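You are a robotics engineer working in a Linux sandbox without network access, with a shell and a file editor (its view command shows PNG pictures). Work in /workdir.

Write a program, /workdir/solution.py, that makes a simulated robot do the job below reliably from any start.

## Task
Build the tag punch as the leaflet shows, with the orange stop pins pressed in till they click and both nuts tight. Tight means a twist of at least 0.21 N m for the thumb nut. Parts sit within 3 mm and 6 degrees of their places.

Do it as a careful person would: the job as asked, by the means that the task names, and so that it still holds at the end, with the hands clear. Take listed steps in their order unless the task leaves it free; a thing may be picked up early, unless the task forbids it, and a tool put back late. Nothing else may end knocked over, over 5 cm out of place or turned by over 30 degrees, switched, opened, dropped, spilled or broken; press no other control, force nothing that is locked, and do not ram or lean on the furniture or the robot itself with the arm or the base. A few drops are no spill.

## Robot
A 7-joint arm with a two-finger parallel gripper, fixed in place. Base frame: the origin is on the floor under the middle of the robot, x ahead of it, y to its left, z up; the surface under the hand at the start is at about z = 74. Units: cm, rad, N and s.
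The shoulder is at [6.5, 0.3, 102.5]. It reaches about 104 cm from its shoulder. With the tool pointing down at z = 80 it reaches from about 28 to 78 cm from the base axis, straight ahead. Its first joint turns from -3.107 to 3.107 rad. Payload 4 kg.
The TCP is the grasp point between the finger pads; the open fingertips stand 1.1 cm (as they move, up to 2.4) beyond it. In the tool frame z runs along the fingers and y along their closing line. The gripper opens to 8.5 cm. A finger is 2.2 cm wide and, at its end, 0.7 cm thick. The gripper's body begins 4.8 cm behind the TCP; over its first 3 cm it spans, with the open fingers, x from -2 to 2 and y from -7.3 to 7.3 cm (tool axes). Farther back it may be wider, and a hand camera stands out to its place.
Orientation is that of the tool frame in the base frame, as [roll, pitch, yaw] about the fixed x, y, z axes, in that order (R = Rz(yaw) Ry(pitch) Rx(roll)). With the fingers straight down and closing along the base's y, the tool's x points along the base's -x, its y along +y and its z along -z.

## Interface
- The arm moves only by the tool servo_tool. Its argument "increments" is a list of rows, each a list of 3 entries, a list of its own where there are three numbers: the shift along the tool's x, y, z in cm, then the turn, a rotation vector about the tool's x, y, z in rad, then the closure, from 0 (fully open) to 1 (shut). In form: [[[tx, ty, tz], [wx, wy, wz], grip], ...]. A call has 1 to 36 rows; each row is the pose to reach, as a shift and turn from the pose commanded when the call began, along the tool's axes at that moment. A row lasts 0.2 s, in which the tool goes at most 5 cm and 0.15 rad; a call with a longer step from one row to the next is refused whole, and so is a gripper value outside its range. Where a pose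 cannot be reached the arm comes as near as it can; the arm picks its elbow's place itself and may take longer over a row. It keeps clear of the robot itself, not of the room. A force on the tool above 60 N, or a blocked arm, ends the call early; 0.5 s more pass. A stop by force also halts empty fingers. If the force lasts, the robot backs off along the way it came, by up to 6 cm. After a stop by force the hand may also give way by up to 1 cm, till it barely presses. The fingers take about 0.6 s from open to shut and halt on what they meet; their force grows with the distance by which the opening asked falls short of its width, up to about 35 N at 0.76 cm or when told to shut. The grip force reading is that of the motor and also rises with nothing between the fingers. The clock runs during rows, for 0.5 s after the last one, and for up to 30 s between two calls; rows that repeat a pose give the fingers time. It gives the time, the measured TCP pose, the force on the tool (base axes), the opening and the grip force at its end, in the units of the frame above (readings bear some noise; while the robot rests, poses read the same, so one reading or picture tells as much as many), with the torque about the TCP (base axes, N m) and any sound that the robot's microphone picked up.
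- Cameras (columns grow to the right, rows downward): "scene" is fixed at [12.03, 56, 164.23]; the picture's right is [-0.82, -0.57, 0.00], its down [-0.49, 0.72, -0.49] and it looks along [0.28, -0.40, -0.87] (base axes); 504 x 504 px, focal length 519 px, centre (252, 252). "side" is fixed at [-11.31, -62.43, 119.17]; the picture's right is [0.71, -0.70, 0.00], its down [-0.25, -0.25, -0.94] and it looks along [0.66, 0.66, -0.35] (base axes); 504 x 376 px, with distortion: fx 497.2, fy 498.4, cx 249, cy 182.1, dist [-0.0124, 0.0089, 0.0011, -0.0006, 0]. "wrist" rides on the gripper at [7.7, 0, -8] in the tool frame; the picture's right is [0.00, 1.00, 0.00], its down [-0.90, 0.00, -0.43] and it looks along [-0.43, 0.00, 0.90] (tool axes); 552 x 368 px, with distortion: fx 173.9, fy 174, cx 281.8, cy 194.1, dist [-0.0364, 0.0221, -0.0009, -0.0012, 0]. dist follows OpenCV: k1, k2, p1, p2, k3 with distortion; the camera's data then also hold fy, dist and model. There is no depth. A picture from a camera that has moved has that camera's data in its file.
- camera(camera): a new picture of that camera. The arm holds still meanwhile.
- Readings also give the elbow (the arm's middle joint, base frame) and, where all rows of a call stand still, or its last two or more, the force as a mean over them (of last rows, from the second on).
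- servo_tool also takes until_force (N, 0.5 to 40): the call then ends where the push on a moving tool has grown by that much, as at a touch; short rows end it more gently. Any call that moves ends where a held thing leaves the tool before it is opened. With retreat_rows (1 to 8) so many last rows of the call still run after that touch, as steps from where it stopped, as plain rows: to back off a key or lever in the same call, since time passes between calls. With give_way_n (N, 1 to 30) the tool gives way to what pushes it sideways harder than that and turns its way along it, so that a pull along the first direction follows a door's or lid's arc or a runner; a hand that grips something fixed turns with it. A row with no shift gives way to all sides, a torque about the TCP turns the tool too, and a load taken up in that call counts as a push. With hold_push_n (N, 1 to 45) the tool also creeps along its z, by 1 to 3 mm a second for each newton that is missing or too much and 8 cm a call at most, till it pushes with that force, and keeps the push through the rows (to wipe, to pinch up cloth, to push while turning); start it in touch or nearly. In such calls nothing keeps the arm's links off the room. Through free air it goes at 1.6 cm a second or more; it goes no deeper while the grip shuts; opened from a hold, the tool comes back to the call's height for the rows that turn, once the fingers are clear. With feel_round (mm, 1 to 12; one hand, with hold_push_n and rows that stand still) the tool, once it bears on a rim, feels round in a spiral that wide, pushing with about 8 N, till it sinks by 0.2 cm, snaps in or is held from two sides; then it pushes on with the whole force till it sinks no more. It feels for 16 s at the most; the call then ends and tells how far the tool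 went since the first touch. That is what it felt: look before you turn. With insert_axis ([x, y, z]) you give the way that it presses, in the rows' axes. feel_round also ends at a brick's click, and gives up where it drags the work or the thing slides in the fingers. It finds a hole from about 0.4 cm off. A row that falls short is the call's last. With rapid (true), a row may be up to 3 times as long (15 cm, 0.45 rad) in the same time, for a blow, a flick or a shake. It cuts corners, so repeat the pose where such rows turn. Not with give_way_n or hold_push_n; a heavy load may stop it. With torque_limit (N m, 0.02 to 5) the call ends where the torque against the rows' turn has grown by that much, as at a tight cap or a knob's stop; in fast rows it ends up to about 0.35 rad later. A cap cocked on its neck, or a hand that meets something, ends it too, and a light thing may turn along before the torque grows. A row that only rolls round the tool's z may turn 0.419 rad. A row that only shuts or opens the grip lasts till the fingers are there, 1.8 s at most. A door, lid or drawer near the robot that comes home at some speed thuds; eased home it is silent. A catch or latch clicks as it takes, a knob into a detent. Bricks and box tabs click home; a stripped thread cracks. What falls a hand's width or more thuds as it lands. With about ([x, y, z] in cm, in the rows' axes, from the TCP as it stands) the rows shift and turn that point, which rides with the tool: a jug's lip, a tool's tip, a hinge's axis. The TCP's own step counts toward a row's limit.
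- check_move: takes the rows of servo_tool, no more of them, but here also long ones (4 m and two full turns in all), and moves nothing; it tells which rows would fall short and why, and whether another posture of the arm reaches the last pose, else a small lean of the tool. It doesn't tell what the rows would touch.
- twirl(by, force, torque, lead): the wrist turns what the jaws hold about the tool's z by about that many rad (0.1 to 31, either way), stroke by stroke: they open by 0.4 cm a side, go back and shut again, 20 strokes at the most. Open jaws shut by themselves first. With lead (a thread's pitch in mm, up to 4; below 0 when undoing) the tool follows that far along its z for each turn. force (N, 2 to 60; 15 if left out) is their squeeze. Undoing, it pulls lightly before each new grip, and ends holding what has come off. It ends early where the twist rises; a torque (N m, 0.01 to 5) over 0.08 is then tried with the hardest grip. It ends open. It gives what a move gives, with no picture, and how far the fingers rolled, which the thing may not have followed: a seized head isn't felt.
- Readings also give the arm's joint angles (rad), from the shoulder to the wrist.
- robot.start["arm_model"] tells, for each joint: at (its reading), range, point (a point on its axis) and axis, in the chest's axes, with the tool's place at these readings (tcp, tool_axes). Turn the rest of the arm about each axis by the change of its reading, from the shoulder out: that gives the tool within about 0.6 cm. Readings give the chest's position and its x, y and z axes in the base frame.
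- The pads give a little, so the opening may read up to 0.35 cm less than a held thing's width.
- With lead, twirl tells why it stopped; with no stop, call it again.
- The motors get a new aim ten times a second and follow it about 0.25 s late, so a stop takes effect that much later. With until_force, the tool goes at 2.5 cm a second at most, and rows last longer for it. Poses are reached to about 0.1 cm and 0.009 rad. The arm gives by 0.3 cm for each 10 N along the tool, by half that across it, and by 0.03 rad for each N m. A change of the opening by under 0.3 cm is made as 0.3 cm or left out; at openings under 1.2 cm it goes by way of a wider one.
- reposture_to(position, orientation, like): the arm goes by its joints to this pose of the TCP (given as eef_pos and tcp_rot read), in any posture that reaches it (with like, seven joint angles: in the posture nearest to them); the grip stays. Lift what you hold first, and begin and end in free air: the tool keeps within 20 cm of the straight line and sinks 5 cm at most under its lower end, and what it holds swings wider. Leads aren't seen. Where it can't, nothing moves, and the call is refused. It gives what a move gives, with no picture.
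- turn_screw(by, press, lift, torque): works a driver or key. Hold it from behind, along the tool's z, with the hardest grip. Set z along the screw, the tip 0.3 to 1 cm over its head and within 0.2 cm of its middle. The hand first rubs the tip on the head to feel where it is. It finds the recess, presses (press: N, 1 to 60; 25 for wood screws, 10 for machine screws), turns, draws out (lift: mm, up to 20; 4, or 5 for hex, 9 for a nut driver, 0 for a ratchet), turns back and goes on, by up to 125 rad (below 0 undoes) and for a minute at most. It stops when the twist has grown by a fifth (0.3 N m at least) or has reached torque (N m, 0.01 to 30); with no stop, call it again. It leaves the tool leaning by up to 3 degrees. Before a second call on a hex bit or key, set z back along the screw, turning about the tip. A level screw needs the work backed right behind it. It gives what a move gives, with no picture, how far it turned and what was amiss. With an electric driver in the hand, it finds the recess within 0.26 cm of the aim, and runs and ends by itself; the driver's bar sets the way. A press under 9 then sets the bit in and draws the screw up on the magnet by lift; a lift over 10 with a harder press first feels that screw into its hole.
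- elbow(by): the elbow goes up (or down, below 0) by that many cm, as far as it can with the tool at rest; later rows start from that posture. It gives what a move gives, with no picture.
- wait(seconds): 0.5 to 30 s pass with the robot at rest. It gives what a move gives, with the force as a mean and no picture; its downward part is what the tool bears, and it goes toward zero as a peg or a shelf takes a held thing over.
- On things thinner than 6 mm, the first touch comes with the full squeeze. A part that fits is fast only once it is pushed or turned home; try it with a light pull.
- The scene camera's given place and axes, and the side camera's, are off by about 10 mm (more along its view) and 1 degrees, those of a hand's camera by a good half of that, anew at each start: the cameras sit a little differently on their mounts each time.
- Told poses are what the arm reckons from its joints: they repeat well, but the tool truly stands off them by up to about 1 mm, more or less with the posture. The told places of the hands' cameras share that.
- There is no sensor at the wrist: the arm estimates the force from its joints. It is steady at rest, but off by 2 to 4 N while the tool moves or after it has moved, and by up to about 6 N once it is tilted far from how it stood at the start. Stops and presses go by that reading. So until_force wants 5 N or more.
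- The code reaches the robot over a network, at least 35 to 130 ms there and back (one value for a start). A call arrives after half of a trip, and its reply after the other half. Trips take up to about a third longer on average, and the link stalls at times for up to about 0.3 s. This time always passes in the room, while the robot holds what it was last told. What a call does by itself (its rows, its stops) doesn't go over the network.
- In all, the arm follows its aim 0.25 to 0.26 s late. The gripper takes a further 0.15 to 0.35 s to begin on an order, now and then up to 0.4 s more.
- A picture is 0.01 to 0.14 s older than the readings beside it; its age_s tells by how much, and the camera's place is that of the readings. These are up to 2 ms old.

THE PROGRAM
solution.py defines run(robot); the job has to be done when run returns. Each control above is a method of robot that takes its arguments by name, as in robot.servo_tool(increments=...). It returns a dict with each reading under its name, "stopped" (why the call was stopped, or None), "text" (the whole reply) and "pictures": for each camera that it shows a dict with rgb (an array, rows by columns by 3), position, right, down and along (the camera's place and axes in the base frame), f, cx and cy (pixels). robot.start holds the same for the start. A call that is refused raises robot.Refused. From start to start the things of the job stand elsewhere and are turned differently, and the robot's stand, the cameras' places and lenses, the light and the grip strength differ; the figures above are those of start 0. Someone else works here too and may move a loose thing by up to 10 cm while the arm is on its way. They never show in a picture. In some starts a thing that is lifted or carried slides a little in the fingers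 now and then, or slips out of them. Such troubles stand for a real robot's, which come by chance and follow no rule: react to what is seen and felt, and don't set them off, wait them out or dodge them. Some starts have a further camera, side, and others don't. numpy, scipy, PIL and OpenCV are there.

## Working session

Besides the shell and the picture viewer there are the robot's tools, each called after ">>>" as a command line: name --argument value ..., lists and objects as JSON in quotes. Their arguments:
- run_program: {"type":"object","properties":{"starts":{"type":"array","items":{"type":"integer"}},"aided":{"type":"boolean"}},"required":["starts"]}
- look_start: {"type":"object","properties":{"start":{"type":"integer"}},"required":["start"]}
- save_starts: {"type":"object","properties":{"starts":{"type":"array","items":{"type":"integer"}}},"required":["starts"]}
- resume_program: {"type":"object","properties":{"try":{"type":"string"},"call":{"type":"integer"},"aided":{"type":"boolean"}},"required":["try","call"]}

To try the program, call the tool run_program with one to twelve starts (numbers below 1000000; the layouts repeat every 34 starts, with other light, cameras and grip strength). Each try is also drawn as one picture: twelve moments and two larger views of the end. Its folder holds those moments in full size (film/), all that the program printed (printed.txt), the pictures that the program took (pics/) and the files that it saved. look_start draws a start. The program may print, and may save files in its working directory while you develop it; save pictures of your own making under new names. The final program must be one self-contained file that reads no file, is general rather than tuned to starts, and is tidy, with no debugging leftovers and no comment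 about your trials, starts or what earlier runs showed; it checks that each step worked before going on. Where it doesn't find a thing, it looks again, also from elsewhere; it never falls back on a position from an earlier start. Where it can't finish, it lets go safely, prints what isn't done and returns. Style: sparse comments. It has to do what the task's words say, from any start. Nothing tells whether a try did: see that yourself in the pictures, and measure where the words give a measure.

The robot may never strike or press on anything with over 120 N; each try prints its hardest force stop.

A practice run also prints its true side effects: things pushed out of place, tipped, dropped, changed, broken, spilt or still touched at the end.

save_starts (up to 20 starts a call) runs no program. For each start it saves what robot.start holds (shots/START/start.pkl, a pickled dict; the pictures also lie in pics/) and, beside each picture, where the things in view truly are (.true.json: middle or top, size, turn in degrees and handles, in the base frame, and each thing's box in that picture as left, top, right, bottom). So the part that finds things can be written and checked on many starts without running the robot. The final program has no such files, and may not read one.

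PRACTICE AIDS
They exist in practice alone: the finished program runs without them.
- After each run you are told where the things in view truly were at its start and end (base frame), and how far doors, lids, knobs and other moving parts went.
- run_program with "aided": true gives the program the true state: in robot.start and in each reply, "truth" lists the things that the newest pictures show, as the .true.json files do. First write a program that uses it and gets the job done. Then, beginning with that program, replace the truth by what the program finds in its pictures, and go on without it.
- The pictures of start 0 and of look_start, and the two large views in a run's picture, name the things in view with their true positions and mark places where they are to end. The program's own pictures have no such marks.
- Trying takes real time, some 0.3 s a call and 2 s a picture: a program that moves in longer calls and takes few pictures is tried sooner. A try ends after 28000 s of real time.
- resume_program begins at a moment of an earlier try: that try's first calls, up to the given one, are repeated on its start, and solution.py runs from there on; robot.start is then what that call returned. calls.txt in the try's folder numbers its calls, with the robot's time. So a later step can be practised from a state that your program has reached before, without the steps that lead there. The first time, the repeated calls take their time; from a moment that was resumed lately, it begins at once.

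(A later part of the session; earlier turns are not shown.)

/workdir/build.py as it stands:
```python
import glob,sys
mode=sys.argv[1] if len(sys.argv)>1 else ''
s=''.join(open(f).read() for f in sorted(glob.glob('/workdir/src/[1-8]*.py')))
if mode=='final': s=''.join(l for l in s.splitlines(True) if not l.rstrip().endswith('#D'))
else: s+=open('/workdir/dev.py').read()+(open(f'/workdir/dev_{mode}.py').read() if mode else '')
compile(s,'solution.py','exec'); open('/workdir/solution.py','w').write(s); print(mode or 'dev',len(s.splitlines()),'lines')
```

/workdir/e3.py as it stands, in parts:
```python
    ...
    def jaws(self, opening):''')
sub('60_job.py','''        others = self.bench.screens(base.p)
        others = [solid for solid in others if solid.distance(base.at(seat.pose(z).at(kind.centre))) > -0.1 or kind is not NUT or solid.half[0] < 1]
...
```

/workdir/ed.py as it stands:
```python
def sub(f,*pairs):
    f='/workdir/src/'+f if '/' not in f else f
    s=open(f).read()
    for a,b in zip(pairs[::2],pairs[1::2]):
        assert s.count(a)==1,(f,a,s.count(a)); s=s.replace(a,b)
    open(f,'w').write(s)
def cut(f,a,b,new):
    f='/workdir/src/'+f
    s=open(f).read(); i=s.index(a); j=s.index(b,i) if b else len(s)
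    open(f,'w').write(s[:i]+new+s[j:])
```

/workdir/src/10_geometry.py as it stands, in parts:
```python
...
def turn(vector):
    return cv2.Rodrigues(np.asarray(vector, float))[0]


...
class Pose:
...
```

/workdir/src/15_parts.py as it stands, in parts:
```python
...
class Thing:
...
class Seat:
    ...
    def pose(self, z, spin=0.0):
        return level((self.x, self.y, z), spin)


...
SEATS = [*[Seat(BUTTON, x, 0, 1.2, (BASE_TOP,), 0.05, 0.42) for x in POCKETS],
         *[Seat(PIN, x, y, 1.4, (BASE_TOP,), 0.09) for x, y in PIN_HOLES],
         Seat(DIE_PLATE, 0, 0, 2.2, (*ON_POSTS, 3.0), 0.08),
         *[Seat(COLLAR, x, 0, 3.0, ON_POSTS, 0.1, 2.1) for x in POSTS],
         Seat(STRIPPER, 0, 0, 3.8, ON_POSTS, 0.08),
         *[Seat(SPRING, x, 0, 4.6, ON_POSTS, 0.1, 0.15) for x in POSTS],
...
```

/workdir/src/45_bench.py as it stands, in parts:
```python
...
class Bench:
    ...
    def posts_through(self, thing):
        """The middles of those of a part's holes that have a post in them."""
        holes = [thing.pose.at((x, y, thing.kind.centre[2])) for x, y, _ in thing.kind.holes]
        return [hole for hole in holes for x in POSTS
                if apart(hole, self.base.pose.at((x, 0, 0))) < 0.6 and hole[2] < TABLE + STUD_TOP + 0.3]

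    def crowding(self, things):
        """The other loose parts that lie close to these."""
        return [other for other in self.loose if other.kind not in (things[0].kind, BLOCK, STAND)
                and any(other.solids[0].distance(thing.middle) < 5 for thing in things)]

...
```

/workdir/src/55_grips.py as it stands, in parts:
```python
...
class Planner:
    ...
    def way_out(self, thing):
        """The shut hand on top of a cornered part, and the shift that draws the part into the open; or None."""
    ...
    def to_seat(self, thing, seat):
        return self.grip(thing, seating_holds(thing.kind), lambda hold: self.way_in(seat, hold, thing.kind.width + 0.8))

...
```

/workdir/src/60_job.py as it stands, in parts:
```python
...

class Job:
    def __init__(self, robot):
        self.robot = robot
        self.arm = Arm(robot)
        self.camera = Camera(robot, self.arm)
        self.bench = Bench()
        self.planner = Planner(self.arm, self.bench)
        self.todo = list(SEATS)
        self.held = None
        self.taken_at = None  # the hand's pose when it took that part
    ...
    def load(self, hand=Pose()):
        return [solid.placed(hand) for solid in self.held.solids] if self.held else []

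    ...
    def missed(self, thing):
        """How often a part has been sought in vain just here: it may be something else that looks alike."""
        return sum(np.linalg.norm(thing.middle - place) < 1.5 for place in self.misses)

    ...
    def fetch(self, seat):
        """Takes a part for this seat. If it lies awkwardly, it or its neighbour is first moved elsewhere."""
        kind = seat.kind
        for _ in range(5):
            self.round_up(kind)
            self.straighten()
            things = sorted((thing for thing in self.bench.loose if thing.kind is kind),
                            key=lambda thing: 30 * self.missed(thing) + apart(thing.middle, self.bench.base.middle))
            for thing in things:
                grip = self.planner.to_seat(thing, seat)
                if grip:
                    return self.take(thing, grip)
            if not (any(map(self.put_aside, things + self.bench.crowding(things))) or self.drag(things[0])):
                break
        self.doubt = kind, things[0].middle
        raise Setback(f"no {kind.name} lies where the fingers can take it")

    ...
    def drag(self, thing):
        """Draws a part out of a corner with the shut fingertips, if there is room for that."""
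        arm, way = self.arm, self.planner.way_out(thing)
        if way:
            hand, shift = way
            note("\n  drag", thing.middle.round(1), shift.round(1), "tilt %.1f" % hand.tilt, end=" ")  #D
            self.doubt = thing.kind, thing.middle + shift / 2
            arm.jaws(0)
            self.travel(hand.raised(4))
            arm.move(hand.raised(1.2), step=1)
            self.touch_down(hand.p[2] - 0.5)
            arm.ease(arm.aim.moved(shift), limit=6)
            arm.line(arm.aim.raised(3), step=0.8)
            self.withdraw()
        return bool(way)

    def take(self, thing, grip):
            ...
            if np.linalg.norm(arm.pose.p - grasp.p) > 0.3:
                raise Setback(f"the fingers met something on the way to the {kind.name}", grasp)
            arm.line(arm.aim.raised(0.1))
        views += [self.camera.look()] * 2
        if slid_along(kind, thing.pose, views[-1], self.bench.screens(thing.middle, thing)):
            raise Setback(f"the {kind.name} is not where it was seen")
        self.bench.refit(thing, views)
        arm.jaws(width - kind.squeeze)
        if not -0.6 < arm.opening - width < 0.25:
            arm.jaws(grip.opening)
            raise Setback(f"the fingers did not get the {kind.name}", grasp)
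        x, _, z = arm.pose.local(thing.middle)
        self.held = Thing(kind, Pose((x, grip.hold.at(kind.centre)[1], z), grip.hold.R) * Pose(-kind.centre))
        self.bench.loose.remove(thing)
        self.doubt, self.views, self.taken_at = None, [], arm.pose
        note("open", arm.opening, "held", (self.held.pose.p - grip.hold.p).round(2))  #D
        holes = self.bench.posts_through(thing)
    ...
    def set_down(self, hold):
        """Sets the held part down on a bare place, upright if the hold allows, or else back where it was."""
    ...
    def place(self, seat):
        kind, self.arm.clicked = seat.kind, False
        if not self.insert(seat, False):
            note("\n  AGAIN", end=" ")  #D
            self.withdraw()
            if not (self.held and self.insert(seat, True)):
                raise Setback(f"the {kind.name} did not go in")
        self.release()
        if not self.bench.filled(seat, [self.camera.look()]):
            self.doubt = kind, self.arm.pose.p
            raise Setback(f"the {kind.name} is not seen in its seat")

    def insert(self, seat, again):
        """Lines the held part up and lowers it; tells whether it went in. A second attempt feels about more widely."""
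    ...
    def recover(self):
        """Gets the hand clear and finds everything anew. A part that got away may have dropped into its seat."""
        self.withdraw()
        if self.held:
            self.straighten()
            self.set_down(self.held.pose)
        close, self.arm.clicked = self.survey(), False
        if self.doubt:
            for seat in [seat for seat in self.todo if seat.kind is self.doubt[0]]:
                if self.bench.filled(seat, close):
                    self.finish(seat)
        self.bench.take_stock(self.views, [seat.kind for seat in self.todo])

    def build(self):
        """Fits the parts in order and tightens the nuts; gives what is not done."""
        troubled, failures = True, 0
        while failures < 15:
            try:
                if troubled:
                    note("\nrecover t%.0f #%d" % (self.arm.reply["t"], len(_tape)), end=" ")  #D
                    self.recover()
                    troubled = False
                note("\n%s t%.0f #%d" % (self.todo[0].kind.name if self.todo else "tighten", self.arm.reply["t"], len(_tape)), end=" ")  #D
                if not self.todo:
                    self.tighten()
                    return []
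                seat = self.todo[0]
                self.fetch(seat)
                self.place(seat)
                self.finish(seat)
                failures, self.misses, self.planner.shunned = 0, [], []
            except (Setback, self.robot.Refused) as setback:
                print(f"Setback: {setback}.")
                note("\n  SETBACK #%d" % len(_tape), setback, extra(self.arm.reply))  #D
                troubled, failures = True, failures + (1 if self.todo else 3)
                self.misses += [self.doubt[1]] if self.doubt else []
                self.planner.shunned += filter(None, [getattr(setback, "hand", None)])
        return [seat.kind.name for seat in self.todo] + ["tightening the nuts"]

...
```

```bash
cd /workdir && cp -r src bak/src_041 && python3 - <<'E'
from ed import *
sub('60_job.py',
'''            for thing in things:
                grip = self.planner.to_seat(thing, seat)
                if grip:
                    return self.take(thing, grip)
            if not (any(map(self.put_aside, things + self.bench.crowding(things))) or self.drag(things[0])):
                break
''','''            # A part that has fallen onto the posts is in the way of any other.
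            things = [thing for thing in things if self.bench.posts_through(thing) and self.missed(thing) < 2] or things
            for thing in things:
                grip = self.planner.to_seat(thing, seat)
                if grip:
                    return self.take(thing, grip)
            if not (any(map(self.put_aside, things + self.bench.crowding(things))) or self.drag(things[0])):
                break
''',
'''        arm, way = self.arm, self.planner.way_out(thing)
''','''        arm, way = self.arm, not self.bench.posts_through(thing) and self.planner.way_out(thing)
''',
'-0.6 < arm.opening - width < 0.25','-0.6 < arm.opening - width < 0.16',
'''            if not (self.held and self.insert(seat, True)):
''','''            if not (self.held and self.insert(seat, True)):
                self.doubt = kind, self.arm.pose.p
''',
'''            self.set_down(self.held.pose)
        close,''','''            self.set_down(self.held.pose)
        self.doubt = self.doubt or next(((thing.kind, thing.middle) for thing in self.bench.loose if thing.views), None)
        close,''')
E
grep -n "def recover" -A16 src/60_job.py; cat dev.py
```

```text
481:    def recover(self):
482-        """Gets the hand clear and finds everything anew. A part that got away may have dropped into its seat."""
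483-        self.withdraw()
484-        if self.held:
485-            self.straighten()
486-            self.set_down(self.held.pose)
487-        self.doubt = self.doubt or next(((thing.kind, thing.middle) for thing in self.bench.loose if thing.views), None)
488-        close, self.arm.clicked = self.survey(), False
489-        if self.doubt:
490-            for seat in [seat for seat in self.todo if seat.kind is self.doubt[0]]:
491-                if self.bench.filled(seat, close):
492-                    self.finish(seat)
493-        self.bench.take_stock(self.views, [seat.kind for seat in self.todo])
494-
495-    def build(self):
496-        """Fits the parts in order and tightens the nuts; gives what is not done."""
497-        troubled, failures = True, 0

# ---- development harness
import pickle as _pickle, traceback as _tb, time as _time
np.set_printoptions(precision=3, suppress=True, linewidth=170)
View.image = property(lambda v: 255 * v.light ** (1 / 2.2))
_tf = open('tape.pkl', 'wb')
_log = open("log.txt", "w"); _snaps = []; _tape = []
def note(*a, **k): print(*a, **k, file=_log, flush=True)
def extra(L):
    return [l[:200] for l in L['text'].split('\n') if l.split(':')[0] not in ('t','eef_pos','tcp_rot','wrist_force','ft_torque','opening','gripper_force','joint angles','elbow','chest position','chest axes') and not l.startswith('joints allow')]
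def snap(view, kind, pose, others, size=150, pad=12):
    u = view.project(view.edges(kind, pose, others)[0])
    c = view.project(pose.at(kind.body.frame.p)[None])[0]
    r = int(max(20, np.abs(u - c).max() + pad if len(u) else 0)); S = size / (2 * r)
    M = np.array([[S, 0, size / 2 - S * c[0]], [0, S, size / 2 - S * c[1]]])
    im = cv2.warpAffine(np.clip(255 * (view.image[..., ::-1] / 255) ** .8, 0, 255).astype(np.uint8), M, (size, size), flags=cv2.INTER_CUBIC)
    for w in u @ M[:, :2].T + M[:, 2]:
        if 0 <= w.min() and w.max() < size - 1: im[int(round(w[1])), int(round(w[0]))] = (255, 0, 255)
    cv2.putText(im, str(getattr(view, 'n', '')), (2, 12), 0, .4, (0, 255, 255), 1); _snaps.append(im)
class _Tape:
    def __init__(s, robot): s._r = robot; s.start = robot.start; s.Refused = robot.Refused; s.n = 0; _pickle.dump(robot.start, _tf)
    def __getattr__(s, name):
        def call(**k):
            inj = False
            if name == 'servo_tool' and _drop[0] is not None and len(k['increments']) > 1:
                rows = k['increments']
                if _drop[0] < len(rows):
                    n = _drop[0]; g = max(0, 1 - (_J[0].arm.opening + 1.6) / 8.5)
                    k = dict(increments=rows[:n] + [[a, b, g] for a, b, _ in (rows + rows[-1:] * 2)[n:n + 3]]); _drop[0] = None; inj = True
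                else: _drop[0] -= len(rows)
            try: r = getattr(s._r, name)(**k)
            except s.Refused as e: _tape.append(0); _pickle.dump((name, k, e.args), _tf); note("REFUSED", name, e); raise
            if inj: r = dict(r); r['stopped'] = 'injected drop'; r['text'] += '\nleft: injected'; _J[0].arm.closure = g
            keep = dict(r); keep['pictures'] = {c: {**p, 'rgb': cv2.imencode('.png', np.asarray(p['rgb']))[1]} for c, p in r.get('pictures', {}).items()}
            _tape.append(0); _pickle.dump((name, k, keep), _tf); _tf.flush()
            if name != 'camera':
                x = [l for l in extra(r) if l.strip()]
                if any('heard' in l or 'reach' in l or 'left' in l for l in x) or (r['stopped'] and name != 'twirl' and 'until_force' not in k): note('{#%d' % len(_tape), *x, end='} ')
            return r
        return call
_look = Camera.look
def _look2(self, *a):
    v = _look(self, *a); v.n = len(_tape); j = _J[0]; b = j.bench; P = lambda p: (p.p.copy(), p.R.copy())
    _states[v.n] = dict(mount=P(j.camera.mount), to_hand=P(j.camera.to_hand), base=b.base and P(b.base.pose), leaflet=b.leaflet and P(b.leaflet.pose), outline=b.outline, clutter=b.clutter, held=j.held and (j.held.kind.name, P(j.held.pose)), opening=j.arm.opening, fitted=[(t.kind.name, P(t.pose)) for t in b.fitted], loose=[(t.kind.name, P(t.pose)) for t in b.loose])
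    return v
_states = {}; _J = [None]; _drop = [None]; _init = Job.__init__
def _init2(s, r): _J[0] = s; _init(s, r)
Job.__init__ = _init2
Camera.look = _look2
_run = run
def run(robot):
    t0 = _time.time()
    try: _run(_Tape(robot))
    except Exception: note(_tb.format_exc()); print(_tb.format_exc()[-400:])
    finally:
        note('\nEND real %.0f s, calls %d, MB %d' % (_time.time() - t0, len(_tape), __import__('resource').getrusage(0).ru_maxrss / 1024))
        _tf.close(); _pickle.dump(_snaps, open('snaps.pkl', 'wb')); _pickle.dump(_states, open('states.pkl', 'wb'))
_SIG = {0: [12.03, 56.0, 164.23], 1: [63.21, -36.69, 148.88], 2: [40.22, -23.82, 167.94], 3: [-2.1, 71.96, 163.16], 4: [-16.23, 34.62, 166.87], 5: [66.82, -35.15, 136.95], 6: [37.06, -34.59, 157.76], 7: [69.06, -11.52, 169.62], 8: [-75.62, 57.87, 155.75], 9: [49.82, -29.99, 153.52], 10: [-39.98, 51.31, 139.27], 11: [58.96, -40.76, 188.69], 12: [-35.85, 57.8, 156.79], 13: [62.16, -19.03, 152.54], 14: [11.9, -26.58, 219.37], 15: [25.57, -68.14, 160.15], 16: [10.45, -79.93, 193.23], 17: [15.83, 83.93, 136.41], 18: [50.54, -28.41, 144.36], 19: [55.36, -23.83, 165.42], 20: [57.87, -38.87, 149.35], 21: [-71.19, 60.13, 156.6], 22: [-42.28, 79.11, 176.92], 23: [-48.56, 51.77, 141.55], 24: [-25.79, 67.01, 157.24], 25: [-36.27, 60.91, 190.57], 26: [-34.83, 65.47, 152.12], 27: [74.1, -50.3, 180.91], 28: [-58.24, 65.25, 167.89], 29: [-19.95, 47.31, 146.68], 30: [-56.57, 74.63, 177.74], 31: [64.25, -39.31, 143.26], 32: [-52.23, 45.64, 160.31], 33: [-35.67, 63.49, 160.92]}
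def start_of(robot): return min(_SIG, key=lambda s: np.abs(np.array(_SIG[s]) - robot.start["pictures"]["scene"]["position"]).sum())
```

```bash
cd /workdir && ls dev_* && sed -n 1,75p src/30_vision.py && sed -n '1624,1628p;1650,1654p' runs/041_start12/calls.txt | cut -c1-200; sed -n '1145,1148p' runs/041_start110/calls.txt | cut -c1-200; grep -l resume *.py | head
```

```text
dev_collect.py
dev_drag.py
dev_drops.py
dev_fail.py
dev_nut.py
dev_quick.py
dev_roll.py
dev_stand.py


# ---------------------------------------------------------------- pictures

class Camera:
    """The hand camera; mount is how it really sits, against its told place."""

    def __init__(self, robot, arm):
        self.robot, self.arm = robot, arm
        self.mount = Pose()
        self.hands = []

    @property
    def to_hand(self):
        """The hand as seen from the camera's told place: a mean, since each pose reading bears some noise."""
        return Pose(np.mean([hand.p for hand in self.hands], 0), squared(np.mean([hand.R for hand in self.hands], 0)))

    def look(self):
        # A picture is older than its readings, so the arm first has to come to rest.
        self.arm.read(self.robot.wait(seconds=0.5))
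        picture = self.robot.camera(camera="wrist")["pictures"]["wrist"]
        self.hands.append(told_place(picture).inverse() * self.arm.pose)
        return View(picture, self, self.arm.opening)


def squared(matrix):
    u, _, vt = np.linalg.svd(matrix)
    return u @ vt


def told_place(picture):
    return Pose(picture["position"], squared(np.array([picture["right"], picture["down"], picture["along"]]).T))


def sample(layer, pixels, smooth=cv2.INTER_LINEAR):
    return cv2.remap(layer, pixels.astype(np.float32), None, smooth)


class View:
    def __init__(self, picture, camera, opening):
        self.camera = camera
        # Blur mixes light, not pixel values, so edges are found in linear light.
        self.light = cv2.GaussianBlur((np.asarray(picture["rgb"], np.float32) / 255) ** 2.2, (0, 0), 0.5)
        self.told = told_place(picture)
        self.hand = self.told * camera.to_hand
        self.fingers = [solid.placed(self.hand) for solid in finger_solids(opening)]
        self.focus = np.array([picture["f"], picture.get("fy", picture["f"])])
        self.centre = np.array([picture["cx"], picture["cy"]]) - 0.5
        self.dist = np.array(picture.get("dist", np.zeros(5)), float)

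    @property
    def eye(self):
        return self.told * self.camera.mount

    @cached_property
    def colours(self):
        return colour_layers(self.light)

    def pixels(self, local):
        depth = np.maximum(local[..., 2], 1e-3)
        x, y = np.clip(local[..., 0] / depth, -3, 3), np.clip(local[..., 1] / depth, -3, 3)
        k1, k2, p1, p2 = self.dist[:4]
        r = x * x + y * y
        bulge = 1 + k1 * r + k2 * r * r
        return np.stack([x * bulge + 2 * p1 * x * y + p2 * (r + 2 * x * x),
                         y * bulge + p1 * (r + 2 * y * y) + 2 * p2 * x * y], -1) * self.focus + self.centre

    def project(self, points):
        return self.pixels(self.eye.local(points))

    def inside(self, pixels, border=2):
        return ((pixels > border) & (pixels < np.array(self.light.shape[1::-1]) - 1 - border)).all(-1)

    def shade(self, pixels, colour):
        return sample(self.colours[colour], pixels) / np.float32(255)
1624 2526.1 s camera
1625 2527.8 s servo_tool
1626 2528.9 s wait
1627 2529.0 s camera
1628 2529.9 s servo_tool
1650 2562.2 s wait
1651 2562.3 s camera
1652 2565.1 s servo_tool
1653 2566.2 s wait
1654 2566.3 s camera
1145 1744.3 s wait
1146 1744.4 s camera
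1147 1745.7 s servo_tool
1148 1749.3 s servo_tool
```

```bash
cd /workdir && grep -nE ' (2519|2520)\.[0-9] s' runs/041_start12/calls.txt; python3 - <<'E'
import pickle
out={}
for run,t in (('041_start12',2520),('041_start110',1744)):
    s=pickle.load(open(f'runs/{run}/tape.pkl','rb')); out[t]=dict(arm_model={'point':[list(map(float,s['arm_model']['point'][0]))]},**{'chest position':list(map(float,s['chest position']))})
open('dev_resume.py','w').write('''
_RES = %r
_MOUNT = {2520: ([0.335, 0.492, -0.344], [0.01, 0.004, -0.009]), 1744: ([-0.255, -0.061, -0.025], [0.008, 0.006, 0.001])}
_init3 = Job.__init__
def _init4(s, r):
    k = min(_RES, key=lambda t: abs(t - r.start['t'])); r.start = {**_RES[k], **r.start}
    _init3(s, r)
    for seat in SEATS[:-2]:
        s.todo.remove(seat); s.bench.fitted.append(Thing(seat.kind, seat.pose(seat.z)))
    s.camera.mount = Pose(_MOUNT[k][0], turn(_MOUNT[k][1]))
Job.__init__ = _init4
''' % out)
print(out)
E
sed -i 's/while failures < 15:/while failures < PATIENCE:/' src/60_job.py && python3 - <<'E'
import sys; sys.path.insert(0,'/workdir')
from ed import *
sub('60_job.py','''class Job:
''','''PATIENCE = 15  # setbacks in a row


class Job:
''')
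E
cd /workdir; echo "PATIENCE = 5" >> dev_resume.py; python3 build.py resume
```

```text
1619:1619 2519.7 s wait
1620:1620 2519.8 s camera
{2520: {'arm_model': {'point': [[6.0, 0.0, -12.84]]}, 'chest position': [0.02, 0.0, 102.48]}, 1744: {'arm_model': {'point': [[6.0, 0.0, -12.84]]}, 'chest position': [-0.01, -0.0, 102.47]}}
resume 2010 lines
```

>>> resume_program --try "041_start110" --call 1146

```text
start 110: the program ran to its end; ended at 2690 s after 407 calls; force stops 0; side effects: none; picture: runs/042_start110/film.png
truly, at the start (base frame, cm): punch base middle [39.1, 48.3, 80.1], turned -42.0 degrees; die plate middle [18.0, 72.6, 75.6], turned 42.0 degrees; stripper plate middle [61.2, 27.7, 75.6], turned 53.0 degrees; punch plate middle [12.7, 78.4, 75.6], turned 42.0 degrees; head plate middle [60.1, 11.8, 74.6], turned -168.0 degrees; die button middle [24.5, 63.7, 74.9], turned -1.0 degrees; hole punch middle [27.3, 47.0, 76.4], turned 76.0 degrees; die button middle [23.9, 48.9, 74.9], turned 61.0 degrees; hole punch middle [34.3, 28.9, 76.4], turned 92.0 degrees; die button middle [48.9, 21.5, 74.9], turned 47.0 degrees; hole punch middle [46.4, 18.1, 76.4], turned -57.0 degrees; spacer collar middle [47.6, 54.0, 74.4], turned 60.0 degrees; rubber spring middle [15.5, 46.6, 75.2], turned -13.0 degrees; washer middle [26.9, 71.3, 75.3], turned -42.0 degrees; spacer collar middle [53.6, 49.4, 74.4], turned -54.0 degrees; rubber spring middle [26.6, 55.5, 75.2], turned -79.0 degrees
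truly, at the end (base frame, cm): punch base middle [39.1, 48.3, 80.1], turned -42.0 degrees; die plate middle [38.7, 47.9, 77.0], turned 138.0 degrees; stripper plate middle [38.7, 47.9, 78.6], turned 138.0 degrees; punch plate middle [38.7, 47.9, 81.0], turned 137.0 degrees; head plate middle [38.7, 47.8, 83.3], turned -42.0 degrees; die button middle [35.6, 50.7, 76.1], turned -99.0 degrees; hole punch middle [35.6, 50.7, 80.3], turned 107.0 degrees; die button middle [41.8, 45.1, 76.5], turned -91.0 degrees; hole punch middle [38.7, 47.8, 80.0], turned 94.0 degrees; die button middle [38.7, 47.8, 76.1], turned 42.0 degrees; hole punch middle [41.8, 45.0, 80.0], turned 2.0 degrees; spacer collar middle [44.5, 42.6, 78.2], turned 34.0 degrees; rubber spring middle [3.6, 60.2, 75.4], turned -92.0 degrees; washer middle [44.4, 42.6, 84.1], turned -56.0 degrees; spacer collar middle [32.9, 53.1, 77.5], turned -59.0 degrees; rubber spring middle [32.9, 53.1, 79.9], turned -147.0 degrees
Setback: the thumb nut is not seen in its seat.
The tag punch is built.
```

```bash
cd /workdir && cut -c1-380 runs/042_start110/log.txt | grep -v '^leaflet\|^$' | head -70
```

```text
recover t1754 #0 base [0.74, 0.9, 0.24, 0.26, 0.78, 0.76, 0.16, 0.15, 0.17, 0.15] [38.717 47.751 73.991] -0.737
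base[0.89 [-0.01  0.03] 0.000] mount [-0.296 -0.058  0.001] [0.007 0.007 0.001]
   pin block 1.00/0.64 0.14/0.33;   washer stand 0.77/0.86 0.29/0.54;   thumb nut 0.97/0.63 0.80/0.72 0.19/0.27;clutter 2613
thumb nut t1821 #44 at [17.7 56.6 74. ] lean 0.0/0.0 along 0.0 gap 0.70 twist -0.1 [1.00 [-0.    0.09 -0.  ]] [1.00 [-0.01 -0.01  0.  ]] [0.97 [ 0.    0.02 -0.  ]] open 2.93 held [-0.04  0.   -0.01]
  spin 1.57 twist -0.3 hold[0.78 [0.01 0.02 0.  ] [ 0.012  0.004 -0.   ] | 0.80 [-0.01  0.02 -0.02] 0.01] base[0.95 [-0.01  0.01] -0.001] (-0.1 0.1 -3.7 F-1)->11.10 F[3. 2. 1.] seen[0.62 0.96 [-0.01  0.02  0.03]] 
thumb nut t1856 #70 at [16.  52.6 74. ] lean 0.0/0.0 along 0.0 gap 0.70 twist -0.1 [0.86 [-0.06  0.25 -0.  ]] [0.51 [ 0.01  0.03 -0.  ]] [0.51 [ 0.04  0.09 -0.  ]] open 2.93 held [0.1  0.   0.03]
  spin 1.57 twist -0.0 hold[0.42 [ 0.04 -0.06  0.  ] [ 0.007 -0.046  0.   ] | 0.55 [-0.05  0.01  0.28] 0.05] base[0.99 [-0.03 -0.02] 0.001] (0.5 0.2 -0.2 F5)(0.2 0.1 -0.1 F5)(-0.7 -0.7 -0.2 F4)(0.9 0.3 -0.1 F3)(-0.5 0.7 -0.1 F1)(0.9 -0.9 -0.3 F2)(1.0 1.4 -0.4 F2)(-0.9 -0.3 -0.3 F2)(1.5 -0.4 -0.3 F3)(-0.3 1.6 -0.4 F2)(-0.5 -2.2 -0.2 F2)(1.6 1.1 -0.5 F2)
  AGAIN   spin 1.57 twist -0.0 hold[0.30 [-0.04 -0.01  0.  ] [ 0.012 -0.01   0.   ] | 0.51 [-0.04  0.07  0.33] 0.03] base[1.00 [0.03 0.  ] -0.001] (-0.1 0.4 -0.4 F2)(-0.2 0.3 -0.3 F2)(-0.7 -0.6 -0.4 F2)(0.8 0.0 -0.5 F2)(-0.5 0.6 -0.5 F4)(0.1 -1.2 -0.5 F3)(0.9 1.1 -0.3 F3)(-1.3 -0.1 -0.6 F4)(2.1 -0.3 -3.1 F0)->11.20 F[3. 4. 0.] seen[0.45 0.82 [ 0.    0.01 -1.07]] 
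  SETBACK #163 the thumb nut is not seen in its seat ['mean force: [2.48, 1.93, -2.24]']
recover t1966 #163 base [0.93, 0.93] [38.715 47.777 74.001] -0.738
base[0.95 [-0.01  0.03] 0.001] mount [-0.296 -0.058  0.001] [0.007 0.007 0.001]
seen[0.66 0.82 [ 0.01 -0.01 -1.14]] leaflet 0.93 [60.2 56.  74.5] -0.67
   pin block 0.98/0.76 0.18/0.32;   washer stand 0.87/0.85 0.31/0.54;   thumb nut 0.34/0.27;clutter 2596
thumb nut t2029 #208 leads 0.55[44.8 42.4 84.4] 0.46[33.2 53.4 84. ] 0.30[46.5 40.9 81.4] 0.26[43.5 40.4 77. ] 0.22[42.  44.6 77. ] 0.25[38.  43.4 88.4]
  search at [44.5 42.6 90.4] #209
   made out 0.74 [44.5 42.4 85. ] -> 0.65 [44.5  42.5  84.94] [-0.08  0.02 -1.  ] True
   made out 0.42 [46.9 41.8 76.4] -> 0.25 [46.43 42.13 77.23] [ 0.74 -0.67 -0.08] True
   made out 0.27 [44.  39.6 75. ] -> 0.24 [43.45 40.02 75.48] [-0.12  0.24  0.96] False
at [44.6 42.5 85.9] lean 0.9/-0.9 along -0.5 gap 0.70 twist -1.0 [0.51 [-0.04  0.01 -0.06]] [0.49 [-0.01  0.01 -0.  ]] [0.56 [-0.01  0.02 -0.04]] open 2.88 held [-0.04  0.   -0.02]
draw off [-0.08  0.01 -1.  ] 
  set down at [17.1 53.6 75.5] tilt 1.6 twist -2.0 down 0.02 F[2. 0. 9.]
   made out 0.75 [16.4 53.9 75. ] -> 0.70 [16.52 54.03 75.47] [-0.8  0.6  0. ] True
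at [17.3 53.5 75.5] lean 0.6/0.9 along 0.6 gap 0.70 twist 1.1 [0.67 [-0.02 -0.01  0.  ]] [0.65 [-0. -0.  0.]] [0.61 [-0.01 -0.    0.  ]] open 2.88 held [0.02 0.   0.01]
  set down at [16.3 54.2 74. ] tilt 0.0 twist -1.5 hold[0.98 [ 0.02 -0.01 -0.  ] [0.001 0.017 0.   ] | 0.98 [-0.01 -0.01  0.  ] 0.04] down -0.05 F[-2.  0.  4.]
at [16.3 54.2 74. ] lean 0.0/0.0 along 0.0 gap 0.70 twist 0.1 [1.00 [ 0.09 -0.   -0.  ]] [0.98 [-0.02 -0.01  0.  ]] [0.96 [-0.    0.01 -0.  ]] open 2.88 held [-0.01  0.   -0.  ]
  spin 1.57 twist -0.0 hold[0.92 [0.08 0.   0.  ] [ 0.008  0.002 -0.   ] | 0.90 [-0.01 -0.   -0.08] 0.01] base[1.00 [-0.01  0.01] -0.001] (-0.4 -0.1 -3.6 F-1)->11.06 F[-0.  3.  0.] seen[0.79 0.97 [-0.01  0.02  0.02]] 
tighten t2203 #316 base[1.00 [0.01 0.01] -0.002] seen[0.64 0.94 [0.01 0.01 0.04]] twirl(12.0 z10.91 None) [ 1.3  0.8  0.4  1.2 -0.3  1.2 -2.6]
base[1.00 [-0.01 -0.01] 0.003] seen[0.74 0.97 [-0.02  0.02  0.02]] twirl(12.0 z10.85 None) [ 1.1  0.8  0.4  1.3 -0.3  1.1 -2.4]
base[1.00 [ 0.02 -0.01] -0.002] seen[0.64 0.94 [-0.02  0.01  0.03]] twirl(24.0 z10.63 None) [ 1.3  0.8  0.4  1.2 -0.4  1.2 -2.6]
base[1.00 [-0.03  0.  ] 0.002] seen[0.79 0.98 [-0.01  0.02  0.01]] twirl(24.0 z10.54 None) [ 1.1  0.8  0.4  1.3 -0.4  1.1 -2.3]
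base[1.00 [ 0.04 -0.  ] -0.001] seen[0.76 0.96 [-0.01  0.01  0.02]] twirl(36.0 z10.32 None) [ 1.3  0.9  0.4  1.2 -0.4  1.2 -2.6]
base[1.00 [-0.02 -0.  ] 0.001] seen[0.88 0.96 [-0.03  0.01  0.03]] twirl(36.0 z10.37 None) [ 1.1  0.8  0.5  1.3 -0.3  1.1 -2.3]
base[1.00 [ 0.02 -0.01] -0.002] seen[0.71 0.97 [-0.01  0.02 -0.01]] twirl(40.3 z10.23 the twist at the wrist rose to the torque asked for) [ 1.1  0.8 -0.1  1.2  0.1  1.1 -0.6]
base[1.00 [-0.03  0.  ] 0.000] seen[0.84 0.93 [-0.03  0.02 -0.03]] twirl(37.8 z10.33 the twist at the wrist rose to the torque asked for) [ 0.9  0.8  0.1  1.3 -0.1  1.1 -0.9]
base[1.00 [-0. -0.] -0.002] seen[0.65 0.91 [-0.01  0.01 -0.06]] twirl(40.3 z10.34 the twist at the wrist rose to the torque asked for) [ 1.   0.8 -0.1  1.2  0.1  1.1 -0.5]
base[1.00 [ 0.02 -0.01] 0.002] seen[0.80 0.93 [-0.02  0.02 -0.02]] twirl(37.8 z10.31 the twist at the wrist rose to the torque asked for) [ 0.8  0.8 -0.2  1.3  0.1  1.1 -0.1]
END real 1539 s, calls 407, MB 204
```

```bash
cd /workdir && python3 build.py final && cp -r src bak/src_043 && cp solution.py bak/final_043.py && grep -nE 'note\(|snap\(|#D|_tape|extra\(|start [0-9]|trial|debug' solution.py; sed -n 1,195p solution.py
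```

```text
final 1904 lines
"""Builds the tag punch: finds the parts with the hand camera, then fits them in the leaflet's order."""
from dataclasses import dataclass
from functools import cached_property

import cv2
import numpy as np
from scipy.spatial.transform import Rotation

TABLE = 74.0
UP = np.array([0.0, 0.0, 1.0])


class Setback(Exception):
    """A step did not work out; the text says what was seen or felt."""

    def __init__(self, text, hand=None):
        super().__init__(text)
        self.hand = hand  # the pose that the hand could not get to, if that was the trouble


# ---------------------------------------------------------------- geometry

def wrap(angle):
    return (angle + np.pi) % (2 * np.pi) - np.pi


def turn(vector):
    return cv2.Rodrigues(np.asarray(vector, float))[0]


def turn_of(matrix):
    return Rotation.from_matrix(matrix).as_rotvec()


def unit(vector):
    return vector / np.maximum(np.linalg.norm(vector, axis=-1, keepdims=True), 1e-9)


def flat(angle):
    return np.array([np.cos(angle), np.sin(angle), 0.0])


def apart(a, b):
    return float(np.hypot(a[0] - b[0], a[1] - b[1]))


def score_of(entry):
    return entry[0]


class Pose:
    def __init__(self, p=(0, 0, 0), R=None):
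        self.p = np.array(p, float)
        self.R = np.eye(3) if R is None else np.array(R, float)

    def __mul__(self, other):
        return Pose(self.at(other.p), self.R @ other.R)

    def at(self, points):
        return np.asarray(points, float) @ self.R.T + self.p

    def local(self, points):
        return (np.asarray(points, float) - self.p) @ self.R

    def inverse(self):
        return Pose(-self.p @ self.R, self.R.T)

    def moved(self, shift):
        return Pose(self.p + shift, self.R)

    def raised(self, by):
        return self.moved(by * UP)

    @property
    def yaw(self):
        return float(np.arctan2(self.R[1, 0], self.R[0, 0]))

    @property
    def tilt(self):
        return float(np.arccos(np.clip(abs(self.R[2, 2]), 0, 1)))


def angle_between(a, b):
    return float(np.arccos(np.clip((np.trace(a.R.T @ b.R) - 1) / 2, -1, 1)))


def level(p, yaw=0.0):
    return Pose(p, turn(yaw * UP))


def between(a, b, step):
    spin = turn_of(a.R.T @ b.R)
    n = int(max(1, np.ceil(np.linalg.norm(b.p - a.p) / step), np.ceil(np.linalg.norm(spin) / 0.14)))
    return [Pose(a.p + (b.p - a.p) * k / n, a.R @ turn(spin * k / n)) for k in range(1, n + 1)]


def hand_axes(heading, lean=0.0):
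    """Fingers down, the camera on the side of heading; lean swings the fingers toward that side."""
    return turn(heading * UP) @ np.diag([1.0, -1.0, -1.0]) @ turn([0, lean, 0])


@dataclass
class Solid:
    """A box, or a drum about its z axis."""
    frame: Pose
    half: np.ndarray
    round: bool = False

    def placed(self, pose):
        return Solid(pose * self.frame, self.half, self.round)

    def distance(self, points):
        d = np.abs(self.frame.local(points))
        if self.round:
            d = np.stack([np.hypot(d[..., 0], d[..., 1]) - self.half[0], d[..., 2] - self.half[2]], -1)
        else:
            d = d - self.half
        return np.linalg.norm(np.maximum(d, 0), axis=-1) + np.minimum(d.max(-1), 0)

    def entry(self, points, eye, swell):
        """How much of the way from eye to each point lies before the solid."""
        half, origin = self.half + swell, self.frame.local(eye)
        ray = self.frame.local(points) - origin
        ray[np.abs(ray) < 1e-9] = 1e-9
        a, b = (-half - origin) / ray, (half - origin) / ray
        enter, leave = np.minimum(a, b).max(1), np.maximum(a, b).min(1)
        if self.round:
            square = (ray[:, :2] ** 2).sum(1)
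            middle = -(ray[:, :2] @ origin[:2]) / square
            chord = np.sqrt(np.maximum(middle ** 2 - (origin[:2] @ origin[:2] - half[0] ** 2) / square, 0))
            enter, leave = np.maximum(enter, middle - chord), np.minimum(leave, middle + chord)
        return np.where((enter < leave) & (leave > 0), enter, 1.0)

    def skin(self, spacing):
        """Points spread over the surface."""
        counts = np.ceil(2 * self.half / spacing).astype(int) + 1
        if self.round:
            counts[:2] = max(counts[0], 5)
        grid = np.stack(np.meshgrid(*[np.linspace(-1, 1, n) for n in counts]), -1).reshape(-1, 3)
        grid = grid[np.abs(grid).max(1) > 0.999]
        if self.round:
            grid[:, :2] = unit(grid[:, :2]) * np.abs(grid[:, :2]).max(1, keepdims=True)
        return self.frame.at(grid * self.half)


def box(x, y, z):
    spans = np.sort(np.array([x, y, z], float))
    return Solid(Pose(spans.mean(1)), np.diff(spans).ravel() / 2)


def drum(radius, low, high, x=0.0, y=0.0):
    return Solid(Pose((x, y, (low + high) / 2)), np.array([radius, radius, (high - low) / 2]), True)


def lowest(solids, pose):
    """The height of the lowest corner of these solids when their frame is at pose."""
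    return min(pose.at(solid.frame.p)[2] - np.abs(pose.R[2] @ solid.frame.R) @ solid.half for solid in solids)


def free_way(points, eye, solids, swell):
    way = np.ones(len(points))
    for solid in solids:
        way = np.minimum(way, solid.entry(points, eye, swell))
    return way


def hidden(points, eye, solids, swell):
    return free_way(points, eye, solids, swell) < 1


def finger_reach(opening):
    """How far the fingertips stand beyond the TCP; they swing on a parallel linkage."""
    return float(np.sqrt(5.715 ** 2 - (opening / 2 - 0.5) ** 2) - 3.27)


def finger_solids(opening):
    tip, gap = finger_reach(opening), opening / 2
    solids = [box((-1.95, 1.95), (-7.2, 7.2), (-10.4, -5.2))]
    for s in (-1, 1):
        solids += [box((-1.1, 1.1), (s * gap, s * (gap + 0.72)), (tip - 3.8, tip)),
                   box((-0.8, 0.8), (s * gap, s * (gap + 1.35)), (tip - 3.8, tip - 0.5)),
                   box((-1.5, 1.5), (s * gap, s * (gap + 3.2)), (tip - 5.2, tip - 3.7)),
                   box((-1.95, 1.95), (s * min(gap, 1.0), s * min(gap + 4.5, 7.4)), (tip - 7.6, tip - 5.0))]
    return solids


HAND_BODY = [drum(3.9, -16, -10.2), drum(4.7, -34, -16), box((-5.6, -1.9), (-1.8, 1.8), (-12.6, -8.6)),
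             box((6.4, 10.1), (-1.6, 1.6), (-12, -8.2)), box((3.7, 6.5), (-0.8, 0.8), (-12.5, -10)),
             box((3.7, 8.3), (-4.7, 4.7), (-17.6, -13.3))]


# ---------------------------------------------------------------- the parts

def circle(x, y, z, radius):
    a = np.linspace(0, 2 * np.pi, int(14 + 16 * radius), endpoint=False)
```

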